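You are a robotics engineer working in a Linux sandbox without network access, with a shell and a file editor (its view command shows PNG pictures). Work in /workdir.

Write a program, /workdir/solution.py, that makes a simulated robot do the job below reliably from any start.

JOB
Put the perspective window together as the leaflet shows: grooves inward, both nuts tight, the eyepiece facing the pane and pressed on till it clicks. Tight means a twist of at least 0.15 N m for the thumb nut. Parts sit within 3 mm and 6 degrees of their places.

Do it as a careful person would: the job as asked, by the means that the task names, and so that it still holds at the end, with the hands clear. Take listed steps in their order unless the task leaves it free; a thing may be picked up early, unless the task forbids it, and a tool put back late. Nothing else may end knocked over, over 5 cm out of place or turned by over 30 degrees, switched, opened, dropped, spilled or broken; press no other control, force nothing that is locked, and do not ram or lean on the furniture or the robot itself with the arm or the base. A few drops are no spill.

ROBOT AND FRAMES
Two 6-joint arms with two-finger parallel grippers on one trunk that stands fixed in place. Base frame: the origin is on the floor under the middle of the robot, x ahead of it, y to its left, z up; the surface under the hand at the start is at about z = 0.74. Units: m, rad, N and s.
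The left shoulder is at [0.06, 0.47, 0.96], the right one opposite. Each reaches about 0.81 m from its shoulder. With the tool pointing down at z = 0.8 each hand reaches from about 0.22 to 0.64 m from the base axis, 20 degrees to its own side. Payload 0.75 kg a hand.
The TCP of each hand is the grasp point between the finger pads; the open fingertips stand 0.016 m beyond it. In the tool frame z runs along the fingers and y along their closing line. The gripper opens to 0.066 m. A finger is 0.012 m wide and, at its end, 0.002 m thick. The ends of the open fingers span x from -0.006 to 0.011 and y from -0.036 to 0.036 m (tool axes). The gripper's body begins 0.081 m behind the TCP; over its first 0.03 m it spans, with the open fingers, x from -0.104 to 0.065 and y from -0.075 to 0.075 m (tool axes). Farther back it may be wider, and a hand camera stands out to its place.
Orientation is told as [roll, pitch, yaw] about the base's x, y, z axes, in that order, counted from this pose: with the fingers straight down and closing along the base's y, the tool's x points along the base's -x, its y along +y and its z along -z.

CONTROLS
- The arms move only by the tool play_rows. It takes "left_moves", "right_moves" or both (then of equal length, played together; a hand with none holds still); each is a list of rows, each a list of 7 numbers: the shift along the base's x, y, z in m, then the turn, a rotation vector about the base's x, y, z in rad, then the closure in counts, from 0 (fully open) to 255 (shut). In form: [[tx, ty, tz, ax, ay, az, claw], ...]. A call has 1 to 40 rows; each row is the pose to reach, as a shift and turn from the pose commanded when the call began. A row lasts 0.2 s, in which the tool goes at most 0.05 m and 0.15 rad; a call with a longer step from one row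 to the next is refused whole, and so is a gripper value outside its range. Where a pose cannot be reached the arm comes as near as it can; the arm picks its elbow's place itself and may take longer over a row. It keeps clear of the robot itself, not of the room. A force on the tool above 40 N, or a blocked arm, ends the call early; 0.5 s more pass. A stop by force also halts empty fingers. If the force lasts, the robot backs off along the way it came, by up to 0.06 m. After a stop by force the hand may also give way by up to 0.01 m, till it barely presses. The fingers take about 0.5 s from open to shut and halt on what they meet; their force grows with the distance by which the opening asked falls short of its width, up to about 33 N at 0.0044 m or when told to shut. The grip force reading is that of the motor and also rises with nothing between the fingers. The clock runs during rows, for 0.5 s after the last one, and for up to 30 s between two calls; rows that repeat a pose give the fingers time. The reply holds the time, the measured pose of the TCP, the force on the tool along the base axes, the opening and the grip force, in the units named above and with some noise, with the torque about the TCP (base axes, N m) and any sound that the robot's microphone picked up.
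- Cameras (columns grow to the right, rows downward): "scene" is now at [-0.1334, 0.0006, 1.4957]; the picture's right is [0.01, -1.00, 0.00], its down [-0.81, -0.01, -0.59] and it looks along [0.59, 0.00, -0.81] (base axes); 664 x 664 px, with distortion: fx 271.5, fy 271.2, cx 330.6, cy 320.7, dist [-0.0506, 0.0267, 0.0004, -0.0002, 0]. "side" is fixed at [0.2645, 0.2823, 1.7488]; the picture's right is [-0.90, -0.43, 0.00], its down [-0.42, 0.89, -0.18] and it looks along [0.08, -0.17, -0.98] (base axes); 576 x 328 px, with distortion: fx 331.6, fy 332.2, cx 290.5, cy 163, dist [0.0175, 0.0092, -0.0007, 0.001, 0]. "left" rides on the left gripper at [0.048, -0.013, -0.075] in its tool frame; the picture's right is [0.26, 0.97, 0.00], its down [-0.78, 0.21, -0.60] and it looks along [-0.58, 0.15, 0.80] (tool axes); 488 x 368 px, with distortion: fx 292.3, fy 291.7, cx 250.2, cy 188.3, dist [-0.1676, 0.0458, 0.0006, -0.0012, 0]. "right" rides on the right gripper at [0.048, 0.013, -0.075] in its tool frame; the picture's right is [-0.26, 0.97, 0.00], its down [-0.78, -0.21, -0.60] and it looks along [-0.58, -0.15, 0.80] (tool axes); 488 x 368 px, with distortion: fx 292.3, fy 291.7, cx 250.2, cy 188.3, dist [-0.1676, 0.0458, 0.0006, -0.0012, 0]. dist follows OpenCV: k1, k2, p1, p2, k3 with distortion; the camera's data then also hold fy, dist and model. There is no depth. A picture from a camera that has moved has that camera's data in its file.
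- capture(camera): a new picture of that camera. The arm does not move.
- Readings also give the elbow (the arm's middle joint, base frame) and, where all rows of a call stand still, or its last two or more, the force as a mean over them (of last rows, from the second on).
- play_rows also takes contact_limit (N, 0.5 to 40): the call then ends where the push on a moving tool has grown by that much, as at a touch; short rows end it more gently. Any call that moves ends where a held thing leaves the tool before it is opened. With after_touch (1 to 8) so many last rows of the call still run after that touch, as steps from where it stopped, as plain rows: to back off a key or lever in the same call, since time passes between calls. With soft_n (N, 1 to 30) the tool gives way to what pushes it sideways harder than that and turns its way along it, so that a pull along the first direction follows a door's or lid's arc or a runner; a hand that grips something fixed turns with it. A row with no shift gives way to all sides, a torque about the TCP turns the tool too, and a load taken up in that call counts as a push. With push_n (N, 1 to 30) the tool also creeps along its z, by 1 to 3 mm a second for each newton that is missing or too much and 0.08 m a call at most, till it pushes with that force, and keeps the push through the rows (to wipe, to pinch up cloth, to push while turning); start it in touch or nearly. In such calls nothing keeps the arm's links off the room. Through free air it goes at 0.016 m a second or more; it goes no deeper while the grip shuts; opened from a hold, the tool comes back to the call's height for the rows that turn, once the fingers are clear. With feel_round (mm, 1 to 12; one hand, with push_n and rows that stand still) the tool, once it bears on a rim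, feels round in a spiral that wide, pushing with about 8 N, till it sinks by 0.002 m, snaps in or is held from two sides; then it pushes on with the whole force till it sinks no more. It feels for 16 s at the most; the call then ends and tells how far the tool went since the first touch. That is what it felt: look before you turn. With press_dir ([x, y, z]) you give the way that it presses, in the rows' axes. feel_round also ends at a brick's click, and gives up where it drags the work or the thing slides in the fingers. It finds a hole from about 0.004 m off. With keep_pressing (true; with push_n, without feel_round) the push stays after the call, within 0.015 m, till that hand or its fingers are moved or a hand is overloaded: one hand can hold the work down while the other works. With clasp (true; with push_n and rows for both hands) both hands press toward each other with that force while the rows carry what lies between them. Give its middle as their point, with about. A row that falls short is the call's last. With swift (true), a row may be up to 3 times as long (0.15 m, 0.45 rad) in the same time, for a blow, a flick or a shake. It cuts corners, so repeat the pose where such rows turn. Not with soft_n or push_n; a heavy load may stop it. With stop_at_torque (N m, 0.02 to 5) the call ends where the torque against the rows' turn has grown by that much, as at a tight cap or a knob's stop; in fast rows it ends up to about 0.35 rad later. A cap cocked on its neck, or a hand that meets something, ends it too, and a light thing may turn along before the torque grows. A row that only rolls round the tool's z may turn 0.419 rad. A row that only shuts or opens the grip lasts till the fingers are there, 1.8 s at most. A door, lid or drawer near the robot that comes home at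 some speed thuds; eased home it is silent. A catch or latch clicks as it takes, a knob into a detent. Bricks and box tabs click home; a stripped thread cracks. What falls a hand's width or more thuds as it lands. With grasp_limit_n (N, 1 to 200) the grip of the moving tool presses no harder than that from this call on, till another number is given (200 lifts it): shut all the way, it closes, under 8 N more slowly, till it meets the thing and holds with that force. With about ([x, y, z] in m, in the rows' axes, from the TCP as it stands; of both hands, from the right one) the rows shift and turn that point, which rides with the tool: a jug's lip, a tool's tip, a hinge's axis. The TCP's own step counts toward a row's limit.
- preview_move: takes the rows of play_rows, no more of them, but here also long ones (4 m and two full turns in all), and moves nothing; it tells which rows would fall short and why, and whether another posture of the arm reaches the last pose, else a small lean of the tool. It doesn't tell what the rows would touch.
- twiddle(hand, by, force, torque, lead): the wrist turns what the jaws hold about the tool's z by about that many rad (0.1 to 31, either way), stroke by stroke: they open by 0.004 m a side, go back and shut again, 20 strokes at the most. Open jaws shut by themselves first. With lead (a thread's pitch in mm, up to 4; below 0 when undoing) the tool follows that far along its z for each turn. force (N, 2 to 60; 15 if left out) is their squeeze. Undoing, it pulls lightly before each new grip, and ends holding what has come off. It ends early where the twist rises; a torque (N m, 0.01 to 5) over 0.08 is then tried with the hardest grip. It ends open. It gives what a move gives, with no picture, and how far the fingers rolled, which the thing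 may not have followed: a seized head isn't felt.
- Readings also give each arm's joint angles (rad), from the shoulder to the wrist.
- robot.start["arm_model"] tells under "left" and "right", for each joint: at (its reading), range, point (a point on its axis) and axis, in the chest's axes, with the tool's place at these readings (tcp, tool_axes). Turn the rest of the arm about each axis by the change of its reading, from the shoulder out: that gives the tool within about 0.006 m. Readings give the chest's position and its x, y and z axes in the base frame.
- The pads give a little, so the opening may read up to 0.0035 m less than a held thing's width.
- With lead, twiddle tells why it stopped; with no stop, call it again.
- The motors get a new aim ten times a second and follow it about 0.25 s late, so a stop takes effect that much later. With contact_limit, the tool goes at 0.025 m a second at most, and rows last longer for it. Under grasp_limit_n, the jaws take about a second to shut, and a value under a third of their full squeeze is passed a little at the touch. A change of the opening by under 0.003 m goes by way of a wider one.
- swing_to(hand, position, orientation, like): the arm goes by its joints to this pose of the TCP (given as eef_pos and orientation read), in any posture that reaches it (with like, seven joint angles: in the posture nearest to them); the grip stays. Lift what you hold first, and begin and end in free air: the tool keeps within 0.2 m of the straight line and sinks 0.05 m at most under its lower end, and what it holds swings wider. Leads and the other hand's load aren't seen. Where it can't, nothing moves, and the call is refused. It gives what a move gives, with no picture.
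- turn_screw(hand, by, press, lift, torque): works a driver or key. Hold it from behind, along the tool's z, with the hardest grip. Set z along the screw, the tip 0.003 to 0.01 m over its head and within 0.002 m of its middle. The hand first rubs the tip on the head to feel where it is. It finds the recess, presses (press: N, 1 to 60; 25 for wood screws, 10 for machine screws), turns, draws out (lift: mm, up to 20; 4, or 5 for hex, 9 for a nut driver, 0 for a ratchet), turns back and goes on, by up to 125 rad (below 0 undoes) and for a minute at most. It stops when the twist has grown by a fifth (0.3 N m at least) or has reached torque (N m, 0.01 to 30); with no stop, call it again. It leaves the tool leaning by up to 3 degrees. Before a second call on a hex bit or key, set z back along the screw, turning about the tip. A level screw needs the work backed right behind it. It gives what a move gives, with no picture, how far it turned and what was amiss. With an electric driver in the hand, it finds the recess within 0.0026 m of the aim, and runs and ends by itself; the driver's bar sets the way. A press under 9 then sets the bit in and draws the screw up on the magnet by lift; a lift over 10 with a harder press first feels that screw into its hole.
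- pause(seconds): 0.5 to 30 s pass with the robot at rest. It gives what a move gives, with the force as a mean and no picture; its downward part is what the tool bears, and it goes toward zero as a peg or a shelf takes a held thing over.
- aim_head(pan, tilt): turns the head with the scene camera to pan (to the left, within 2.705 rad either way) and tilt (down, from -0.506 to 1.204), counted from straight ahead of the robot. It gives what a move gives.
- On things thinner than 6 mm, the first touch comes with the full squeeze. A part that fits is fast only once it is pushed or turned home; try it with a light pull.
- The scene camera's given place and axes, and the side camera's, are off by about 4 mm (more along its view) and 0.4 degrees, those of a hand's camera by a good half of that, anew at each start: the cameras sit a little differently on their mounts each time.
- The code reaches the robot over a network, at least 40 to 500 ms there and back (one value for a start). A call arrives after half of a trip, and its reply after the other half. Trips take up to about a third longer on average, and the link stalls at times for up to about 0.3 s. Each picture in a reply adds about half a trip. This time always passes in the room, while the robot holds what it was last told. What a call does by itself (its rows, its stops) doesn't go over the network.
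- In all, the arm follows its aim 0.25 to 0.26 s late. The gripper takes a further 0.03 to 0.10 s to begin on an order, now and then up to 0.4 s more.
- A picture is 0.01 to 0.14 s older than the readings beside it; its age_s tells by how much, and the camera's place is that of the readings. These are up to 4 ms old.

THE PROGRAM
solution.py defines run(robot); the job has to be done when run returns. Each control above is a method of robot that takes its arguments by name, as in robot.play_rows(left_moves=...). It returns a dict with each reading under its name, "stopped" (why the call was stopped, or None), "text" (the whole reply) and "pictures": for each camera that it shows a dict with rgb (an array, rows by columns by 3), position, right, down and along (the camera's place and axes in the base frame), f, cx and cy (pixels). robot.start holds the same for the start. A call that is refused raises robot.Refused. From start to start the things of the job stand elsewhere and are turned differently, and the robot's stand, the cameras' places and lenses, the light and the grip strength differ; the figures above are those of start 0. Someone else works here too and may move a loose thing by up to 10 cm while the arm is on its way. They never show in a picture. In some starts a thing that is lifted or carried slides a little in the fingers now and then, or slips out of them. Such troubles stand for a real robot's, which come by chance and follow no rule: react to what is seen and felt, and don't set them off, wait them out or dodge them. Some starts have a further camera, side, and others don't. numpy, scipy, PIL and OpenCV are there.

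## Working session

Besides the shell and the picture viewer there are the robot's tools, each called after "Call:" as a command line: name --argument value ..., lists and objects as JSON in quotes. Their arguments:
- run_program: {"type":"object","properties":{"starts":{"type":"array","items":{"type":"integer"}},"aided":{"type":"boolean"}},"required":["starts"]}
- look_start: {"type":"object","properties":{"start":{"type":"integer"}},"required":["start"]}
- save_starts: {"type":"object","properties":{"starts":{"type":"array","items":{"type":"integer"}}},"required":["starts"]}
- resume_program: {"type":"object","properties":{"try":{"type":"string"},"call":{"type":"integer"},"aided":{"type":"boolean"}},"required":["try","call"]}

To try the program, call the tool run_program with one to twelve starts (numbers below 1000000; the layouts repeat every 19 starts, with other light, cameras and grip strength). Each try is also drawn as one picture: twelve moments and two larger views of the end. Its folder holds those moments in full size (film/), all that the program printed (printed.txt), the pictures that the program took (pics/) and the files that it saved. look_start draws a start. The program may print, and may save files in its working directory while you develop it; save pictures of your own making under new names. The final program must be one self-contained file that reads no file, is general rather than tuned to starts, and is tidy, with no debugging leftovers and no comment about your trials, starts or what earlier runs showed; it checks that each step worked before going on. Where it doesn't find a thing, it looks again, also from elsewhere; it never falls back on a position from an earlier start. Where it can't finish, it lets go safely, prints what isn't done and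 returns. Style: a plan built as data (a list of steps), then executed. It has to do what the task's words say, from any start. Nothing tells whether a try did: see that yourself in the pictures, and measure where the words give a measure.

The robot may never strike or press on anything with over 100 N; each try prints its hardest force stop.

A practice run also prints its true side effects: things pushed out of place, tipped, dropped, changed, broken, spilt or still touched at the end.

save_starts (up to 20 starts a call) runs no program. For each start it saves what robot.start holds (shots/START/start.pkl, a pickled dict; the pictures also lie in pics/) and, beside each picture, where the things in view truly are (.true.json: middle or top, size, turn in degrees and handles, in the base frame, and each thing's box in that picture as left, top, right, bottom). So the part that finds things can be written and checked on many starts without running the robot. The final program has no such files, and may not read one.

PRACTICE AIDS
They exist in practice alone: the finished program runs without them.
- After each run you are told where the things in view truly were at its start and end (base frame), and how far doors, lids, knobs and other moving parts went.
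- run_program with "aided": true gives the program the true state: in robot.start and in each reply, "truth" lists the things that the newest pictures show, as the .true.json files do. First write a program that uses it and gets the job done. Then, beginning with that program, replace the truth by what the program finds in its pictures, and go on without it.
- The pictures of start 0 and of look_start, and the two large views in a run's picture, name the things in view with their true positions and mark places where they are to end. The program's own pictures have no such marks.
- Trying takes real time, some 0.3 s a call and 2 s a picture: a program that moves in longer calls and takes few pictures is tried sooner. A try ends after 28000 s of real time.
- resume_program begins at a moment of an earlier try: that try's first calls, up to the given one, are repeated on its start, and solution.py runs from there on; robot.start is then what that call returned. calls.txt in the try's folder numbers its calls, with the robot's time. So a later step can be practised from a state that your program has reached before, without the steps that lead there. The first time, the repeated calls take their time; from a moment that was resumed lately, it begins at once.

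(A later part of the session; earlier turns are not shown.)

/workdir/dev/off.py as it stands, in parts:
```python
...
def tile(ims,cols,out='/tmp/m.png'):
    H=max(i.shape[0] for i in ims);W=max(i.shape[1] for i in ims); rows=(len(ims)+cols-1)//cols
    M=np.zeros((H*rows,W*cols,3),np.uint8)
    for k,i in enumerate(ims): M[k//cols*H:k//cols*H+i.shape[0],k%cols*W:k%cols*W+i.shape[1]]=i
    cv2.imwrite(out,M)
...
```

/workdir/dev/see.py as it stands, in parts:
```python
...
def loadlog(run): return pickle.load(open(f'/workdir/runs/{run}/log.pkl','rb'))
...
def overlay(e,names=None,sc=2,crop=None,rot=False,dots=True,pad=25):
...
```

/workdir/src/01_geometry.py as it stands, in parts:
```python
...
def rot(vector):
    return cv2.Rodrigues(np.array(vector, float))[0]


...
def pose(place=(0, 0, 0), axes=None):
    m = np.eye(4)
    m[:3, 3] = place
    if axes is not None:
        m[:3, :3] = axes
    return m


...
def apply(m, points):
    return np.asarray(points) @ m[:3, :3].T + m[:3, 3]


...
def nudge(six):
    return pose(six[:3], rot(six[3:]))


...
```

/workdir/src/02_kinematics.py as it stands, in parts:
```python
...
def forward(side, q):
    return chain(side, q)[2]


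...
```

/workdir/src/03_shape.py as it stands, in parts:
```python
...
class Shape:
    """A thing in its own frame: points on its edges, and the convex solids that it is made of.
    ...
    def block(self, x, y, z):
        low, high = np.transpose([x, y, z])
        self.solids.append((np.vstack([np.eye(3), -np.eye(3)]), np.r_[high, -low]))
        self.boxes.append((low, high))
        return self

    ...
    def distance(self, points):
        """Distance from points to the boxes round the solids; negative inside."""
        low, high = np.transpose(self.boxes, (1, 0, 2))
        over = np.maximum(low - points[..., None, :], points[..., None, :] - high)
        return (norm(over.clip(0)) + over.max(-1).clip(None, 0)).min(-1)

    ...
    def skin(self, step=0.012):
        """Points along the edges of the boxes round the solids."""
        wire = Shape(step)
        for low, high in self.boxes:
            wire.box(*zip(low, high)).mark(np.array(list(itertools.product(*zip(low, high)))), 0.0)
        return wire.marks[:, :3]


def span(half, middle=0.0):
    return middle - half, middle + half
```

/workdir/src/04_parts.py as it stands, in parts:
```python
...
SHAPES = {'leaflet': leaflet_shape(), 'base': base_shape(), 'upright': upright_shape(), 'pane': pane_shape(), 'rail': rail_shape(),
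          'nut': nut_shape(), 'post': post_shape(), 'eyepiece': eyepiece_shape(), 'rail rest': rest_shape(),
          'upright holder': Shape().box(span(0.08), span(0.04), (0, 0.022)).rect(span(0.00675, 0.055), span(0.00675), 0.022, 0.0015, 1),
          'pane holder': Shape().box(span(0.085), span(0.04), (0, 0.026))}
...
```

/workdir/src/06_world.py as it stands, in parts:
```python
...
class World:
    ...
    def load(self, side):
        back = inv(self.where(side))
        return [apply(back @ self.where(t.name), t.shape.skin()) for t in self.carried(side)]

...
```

View /tmp/m.png

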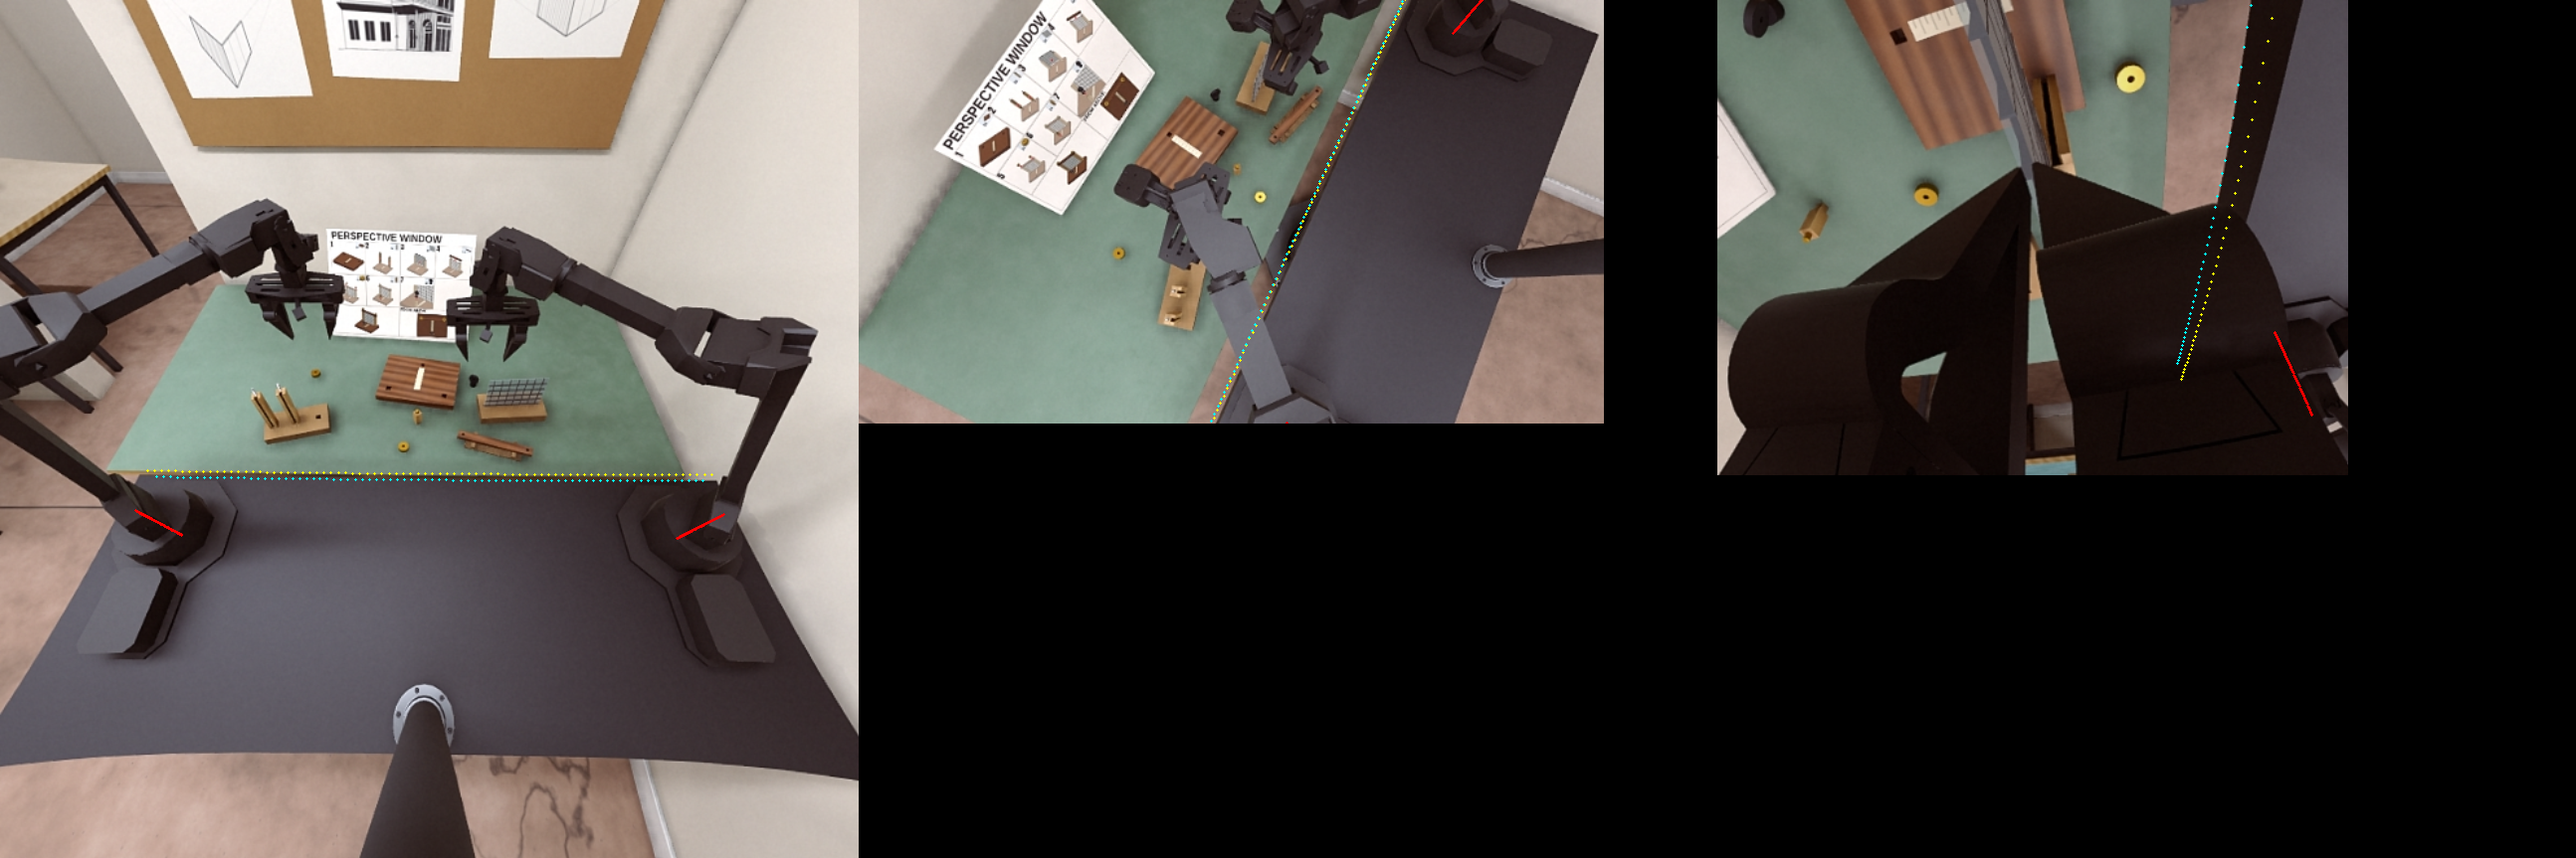

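```bash
cd /workdir && python - <<'P'
from dev.see import *
from dev.calls import load
np.set_printoptions(precision=1,suppress=True,linewidth=200)
C=load('028_start0'); e=loadlog('028_start0')[51]; s=e['before']; names=list(s['th']); k=6+names.index('rail')
tool=forward('right',s['rd']['right']+s['x'][6:12]); rail=s['th']['rail'][1]@nudge(s['x'][6*k:6*k+6])
deck=Shape().block((-.2,.18),span(.6),(.79,.83))
for r in np.array(C[170]['kw']['right_moves'])[:12]:
    m=pose(tool[:3,3]+r[:3],rot(r[3:6])@tool[:3,:3])@rail
    print(round(deck.distance(apply(m,SHAPES['rail'].skin())).min()*1000),end=' ')
print()
P
python dev/see.py 028_start7; python dev/see.py 028_start15
```

```text
91 61 32 4 1 14 27 38 49 50 52 56 
0 6.9 scene base:0.91/1 upright holder:0.89/2 pane holder:0.84/11 rail rest:0.73/1 nut 1:0.84/0 nut 2:0.82/0 post:0.45/1 eyepiece:0.27/0
1 6.9 left base:0.54/0 upright holder:0.32/12 upright 1:0.29/21 upright 2:0.36/12 nut 2:0.44/5
2 20.4 left base:0.93/24 pane holder:0.92/16 rail rest:0.44/12 rail:0.71/7
3 29.3 right base:0.89/1 upright holder:0.93/4 pane holder:0.93/1 upright 1:0.54/1 upright 2:0.55/1 nut 1:0.97/0 nut 2:0.92/0
4 37.1 right base:0.97/5 pane holder:0.90/2
5 49.6 left base:0.13/2 upright holder:0.66/43 upright 1:0.27/18 upright 2:0.43/17 nut 1:0.24/21 nut 2:0.16/7
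6 55.5 scene base:0.91/0 upright holder:0.90/0 pane holder:0.85/0 rail rest:0.73/0 rail:0.63/1 upright 1:0.72/0 upright 2:0.81/0 pane:0.38/2 nut 1:0.85/0 nut 2:0.85/0
7 60.9 left upright holder:0.63/32 upright 1:0.24/19 upright 2:0.27/8 nut 1:0.16/6
0 6.7 scene base:0.93/18 upright holder:0.91/1 pane holder:0.84/3 rail rest:0.67/1 nut 1:0.95/0 nut 2:0.81/1 post:0.46/1 eyepiece:0.58/1
1 18.0 left base:0.80/13 pane holder:0.85/1 pane:0.67/0
2 26.2 left base:0.96/5 rail rest:0.72/0 rail:0.88/1 nut 1:0.88/1
3 31.0 right base:0.83/6 pane holder:0.58/17 rail rest:0.26/17 rail:0.16/6 pane:0.32/23
4 35.3 scene base:0.79/3 upright holder:0.92/1 pane holder:0.84/1 upright 1:0.72/1 upright 2:0.67/1 nut 1:0.94/0 nut 2:0.81/0 rail rest:0.66/2
5 35.3 scene base:0.80/0 upright holder:0.92/0 pane holder:0.84/0 rail rest:0.67/0 rail:0.81/12 upright 1:0.72/0 upright 2:0.67/0 nut 1:0.95/0 nut 2:0.81/0
6 42.3 left base:0.80/1 pane holder:0.85/0 rail rest:0.37/1 pane:0.66/0
7 42.3 left base:0.80/0 pane holder:0.85/0 rail rest:0.38/1 pane:0.66/0
8 53.3 right base:0.20/15 upright holder:0.13/12 rail rest:0.10/2 rail:0.46/14 upright 1:0.32/2 upright 2:0.23/8 nut 1:0.03/0 nut 2:0.01/0
```

```bash
cd /workdir && python - <<'P'
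from dev.see import *
np.set_printoptions(precision=0,suppress=True,linewidth=200)
ims=[]
for run,idx in (('028_start7',(1,2,5)),('028_start15',(3,6,8))):
    L=loadlog(run)
    for i in idx: ims.append(overlay(L[i],sc=1.2,rot=True))
    for i,e in enumerate(L): print(i,e['cam'],e['before']['x'][:30]*1000, np.round(e['before']['rd'].get(e['cam'],np.zeros(1))*100))
tile(ims,3)
P
```

```text
0 scene [0. 0. 0. 0. 0. 0. 0. 0. 0. 0. 0. 0. 0. 0. 0. 0. 0. 0. 0. 0. 0. 0. 0. 0. 0. 0. 0. 0. 0. 0.] [0.]
1 left [ 0.  0.  0.  0.  0.  0.  0.  0.  0.  0.  0.  0.  0.  0.  0.  0.  0.  0.  0.  0.  0.  0.  0.  0.  3. -3.  1. -1.  2. -6.] [-22. -38. 189.   0. 163. -23.]
2 left [-0.  1.  2. 16.  9.  9.  0.  0.  0.  0.  0.  0.  0. -0.  0. -0.  0.  0.  0.  0.  0.  0.  0.  0.  3. -3.  1. -1.  2. -6.] [-46.  47. 135. -32. 126. 143.]
3 right [  8.  12. -31.  -4.  66.  29.   0.   0.   0.   0.   0.   0.   3.   3.   8. -10.  -2.  -2.   0.   0.   0.   0.   0.   0.   7.  -2.   0.  -2.  -1. -13.] [ 87.  74.  71.  -0. 169. -54.]
4 right [ 10.  14. -35.  -4.  69.  34. -17.   4.   2.  -8.  -2.  20.   3.   3.   8. -10.  -2.  -2.  -0.   0.   1.   0.  -0.   0.   7.  -3.  -2.  -3.  -1. -14.] [ 70. 102.  51.  57. 141. 184.]
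5 left [  9.  14. -35.  -3.  70.  37. -15.   9.  -5.  -4.   9.  28.   3.   3.   8. -11.  -3.  -3.  -0.  -1.   0.  -4.  -4.  -3.   6.  -2.  -2.  -4.   0. -11.] [-27.   3. 167.  12. 167.  36.]
6 scene [  9.  14. -35.  -3.  70.  37. -15.   9.  -5.  -4.   9.  28.   3.   3.   8. -11.  -3.  -3.  -0.  -1.   0.  -4.  -4.  -3.   6.  -2.  -2.  -4.   0. -11.] [0.]
7 left [ 10.  15. -36.  -2.  71.  39. -15.   9.  -5.  -4.   8.  29.   3.   3.   8. -11.  -3.  -3.  -0.  -1.   0.  -4.  -4.  -3.   7.  -2.  -2.  -4.  -1.  -9.] [-21.  14. 172.  -1. 154.  -7.]
0 scene [0. 0. 0. 0. 0. 0. 0. 0. 0. 0. 0. 0. 0. 0. 0. 0. 0. 0. 0. 0. 0. 0. 0. 0. 0. 0. 0. 0. 0. 0.] [0.]
1 left [ 0.  0.  0.  0.  0.  0.  0.  0.  0.  0.  0.  0.  0.  0.  0.  0.  0.  0.  0.  0.  0.  0.  0.  0.  3. -2. -1.  2.  2. -3.] [-74.  54. 122. -20. 115.  73.]
2 left [-12.  12. -18.  36.  25. -68.   0.   0.   0.   0.   0.   0.   0.   2.   5.   2.   1.  -0.   0.   0.   0.   0.   0.   0.   2.  -1.  -2.   2.   1.  -4.] [ -74.   88.   76.  -44.  101. -229.]
3 right [-13.  12. -25.  38.  30. -70.   0.   0.   0.   0.   0.   0.   0.  -0.   3.   3.   0.  -1.   0.   0.   0.   0.   0.   0.   1.   0.  -1.   2.  -0.  -4.] [ 22. -37. 188.   0. 163.  22.]
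4 scene [-12.  12. -25.  37.  29. -71.  23. -14. -27.  13.  80. -50.  -0.  -0.   3.   3.   0.  -1.   0.   1.  -5.   0.   0.  -0.   1.  -1.  -2.   2.   0.  -4.] [0.]
5 scene [-12.  12. -25.  37.  29. -70.  27. -13. -27.  11.  78. -46.   0.  -0.   3.   3.   0.  -1.   0.   1.  -4.   0.   0.  -0.   1.  -1.  -2.   2.  -1.  -5.] [0.]
6 left [-12.  12. -26.  38.  30. -70.  28. -13. -27.  11.  78. -45.   0.  -0.   3.   3.   0.  -1.   0.   1.  -4.   0.   0.  -0.   2.   0.  -1.   3.  -1.  -5.] [-73.  50. 128. -24. 111.  80.]
7 left [-12.  13. -27.  39.  33. -72.  28. -13. -27.  11.  78. -45.   0.  -0.   3.   3.  -0.  -1.   0.   1.  -4.   0.   0.  -1.   2.   0.  -1.   3.  -1.  -5.] [-73.  50. 128. -24. 111.  80.]
8 right [-12.  13. -27.  39.  33. -72.  28. -13. -27.  11.  78. -45.   0.  -1.   3.   3.  -0.  -1.   0.   1.  -4.   0.   0.  -1.   2.   0.  -1.   3.  -1.  -5.] [  56.   84.   59.   -1.  167. -161.]
```

View /tmp/m.png

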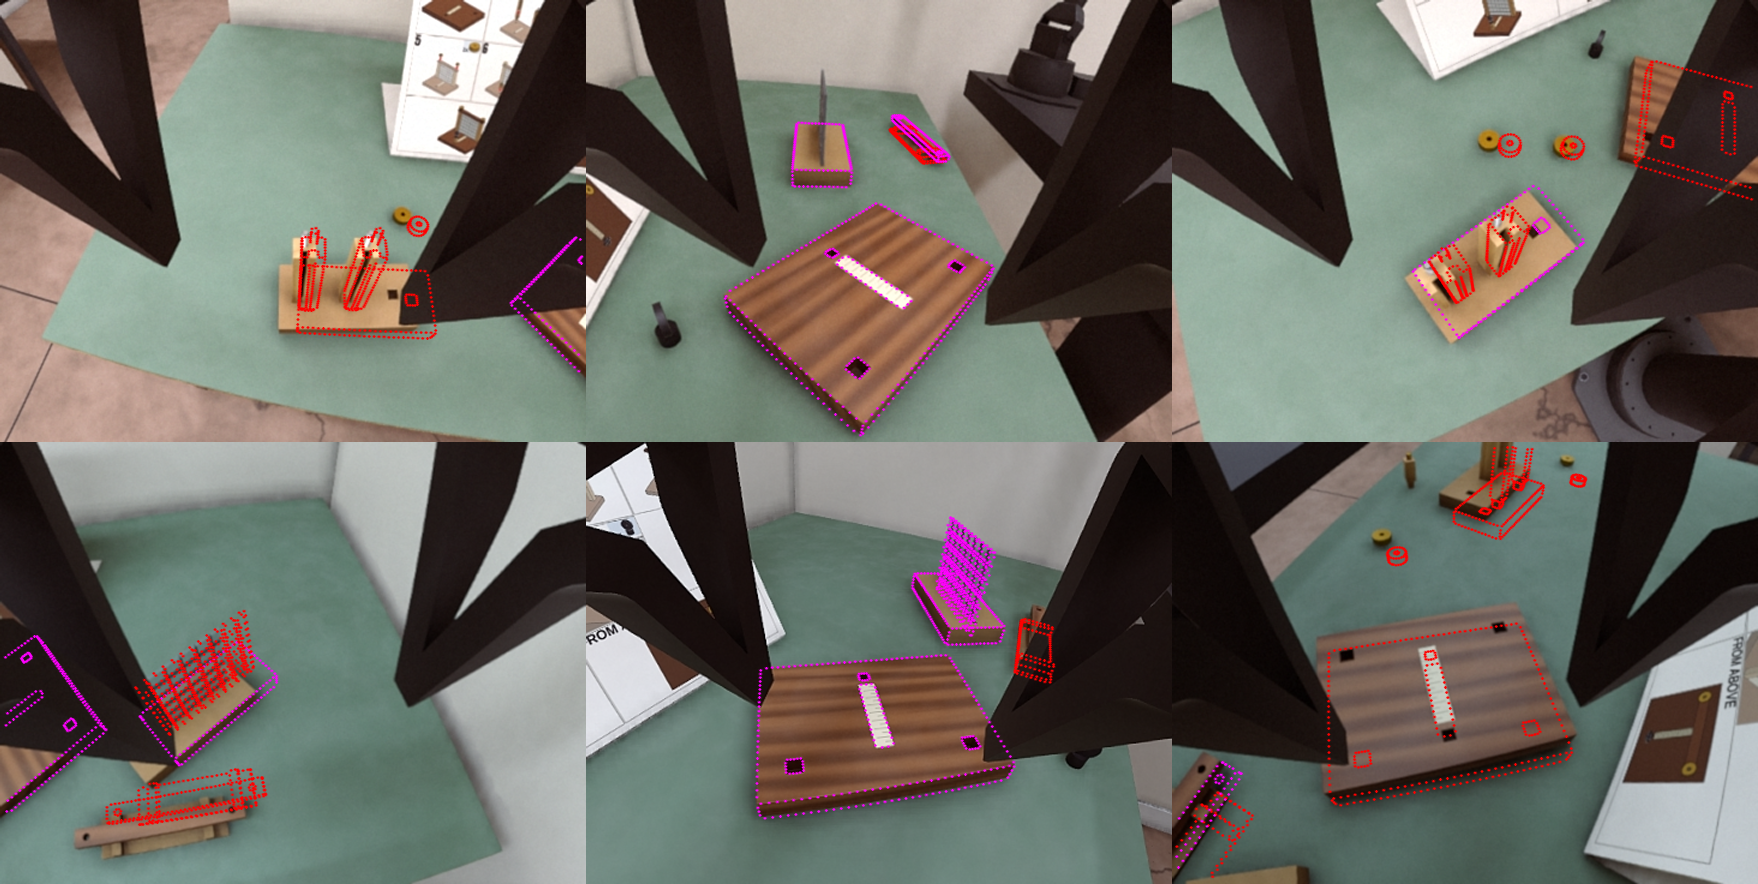

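```bash
cd /workdir && python - <<'P'
from dev.see import *
from dev.calls import load
np.set_printoptions(precision=1,suppress=True,linewidth=200)
L=loadlog('028_start25')
ims=[overlay(L[26],sc=1.8,rot=True),overlay(L[27],sc=1.8,rot=True),overlay(L[30],sc=1.8,rot=True,dots=False)]
import glob
print(sorted(glob.glob('runs/028_start25/film/*')))
for i in (26,27,28):
    for t in L[i]['truth']:
        if t['name'] in('window base','grid pane','grooved upright'): print(i,t['name'],t['centre'],t['yaw'],t['tilt'])
for i,c in enumerate(load('028_start25')):
    r=c['r']
    if 250<r['t']<285: print(i,r['t'],c['c'],len(c['kw'].get('right_moves',[])),r['right_eef_pos'],r['right_orientation'],r['right_width'],r['right_force'],r['right_torque'],r.get('heard'))
tile(ims,2)
P
```

```text
['runs/028_start25/film/00_0s.png', 'runs/028_start25/film/01_19s.png', 'runs/028_start25/film/02_32s.png', 'runs/028_start25/film/03_62s.png', 'runs/028_start25/film/04_84s.png', 'runs/028_start25/film/05_112s.png', 'runs/028_start25/film/06_136s.png', 'runs/028_start25/film/07_177s.png', 'runs/028_start25/film/08_201s.png', 'runs/028_start25/film/09_255s.png', 'runs/028_start25/film/10_284s.png', 'runs/028_start25/film/11_336s.png']
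26 window base [0.399, -0.012, 0.751] 95.0 0
26 grooved upright [0.345, 0.06, 0.825] -85.0 0
26 grooved upright [0.358, -0.092, 0.825] 95.0 0
26 grid pane [0.351, -0.015, 0.948] -85.0 3
27 window base [0.399, -0.012, 0.751] 95.0 0
27 grooved upright [0.345, 0.06, 0.825] -85.0 0
27 grooved upright [0.358, -0.092, 0.825] 95.0 0
27 grid pane [0.351, -0.015, 0.949] -85.0 3
28 window base [0.371, 0.019, 0.751] 78.0 0
28 grooved upright [0.34, 0.103, 0.825] -102.0 0
28 grooved upright [0.309, -0.046, 0.825] 78.0 0
28 grid pane [0.326, -0.416, 1.036] -180.0 43
72 251.2 play_rows 9 [0.3522, -0.0242, 1.0095] [0.044, -0.217, 1.613] 0.0032 [-4.9, -5.9, -3.7] [0.02, -0.11, -0.01] None
73 255.4 play_rows 6 [0.3529, -0.0229, 1.0072] [0.042, -0.223, 1.614] 0.0032 [7.1, 10.7, 2.4] [-0.18, 0.04, -0.08] None
74 257.0 play_rows 5 [0.3535, -0.0276, 1.0003] [0.041, -0.216, 1.614] 0.0032 [10.4, 13.7, 2.1] [-0.04, 0.15, 0.02] None
75 259.9 play_rows 11 [0.3562, -0.0209, 1.0001] [0.039, -0.181, 1.606] 0.0032 [-6.5, -10.4, 0.5] [0.4, 0.03, -0.03] None
76 266.4 play_rows 29 [0.3596, -0.0183, 0.8908] [0.035, -0.185, 1.606] 0.0032 [-2.1, -5.9, 10.6] [0.28, 0.1, 0.1] None
77 268.0 play_rows 5 [0.3595, -0.0188, 0.8904] [0.035, -0.182, 1.599] 0.0032 [-2.2, -5.5, 10.6] [0.25, -0.12, 0.04] None
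78 269.7 play_rows 5 [0.3612, -0.0167, 0.891] [0.042, -0.169, 1.6] 0.0032 [-7.3, -10.6, -0.2] [0.32, 0.01, -0.08] None
79 270.5 swing_to 0 [0.3613, -0.0166, 0.8909] [0.042, -0.168, 1.6] 0.0032 [-7.5, -11.2, 0.7] [0.26, 0.06, -0.03] None
80 271.4 swing_to 0 [0.3617, -0.0164, 0.891] [0.04, -0.17, 1.601] 0.0032 [3.5, 3.7, 0.4] [-0.23, 0.2, 0.01] None
81 275.6 play_rows 17 [0.3623, -0.0184, 1.0672] [0.029, -0.175, 1.614] 0.0032 [-9.1, -12.7, -7.0] [0.0, -0.12, 0.08] None
82 280.8 play_rows 0 [0.3627, -0.0172, 1.0636] [0.029, -0.175, 1.613] 0.0032 [4.6, 6.1, 2.2] [-0.13, 0.09, 0.03] None
83 284.1 play_rows 13 [0.2957, -0.4163, 1.0818] [0.019, 0.035, -0.031] 0.0032 [5.0, 1.4, 2.5] [0.06, 0.11, 0.12] None
```

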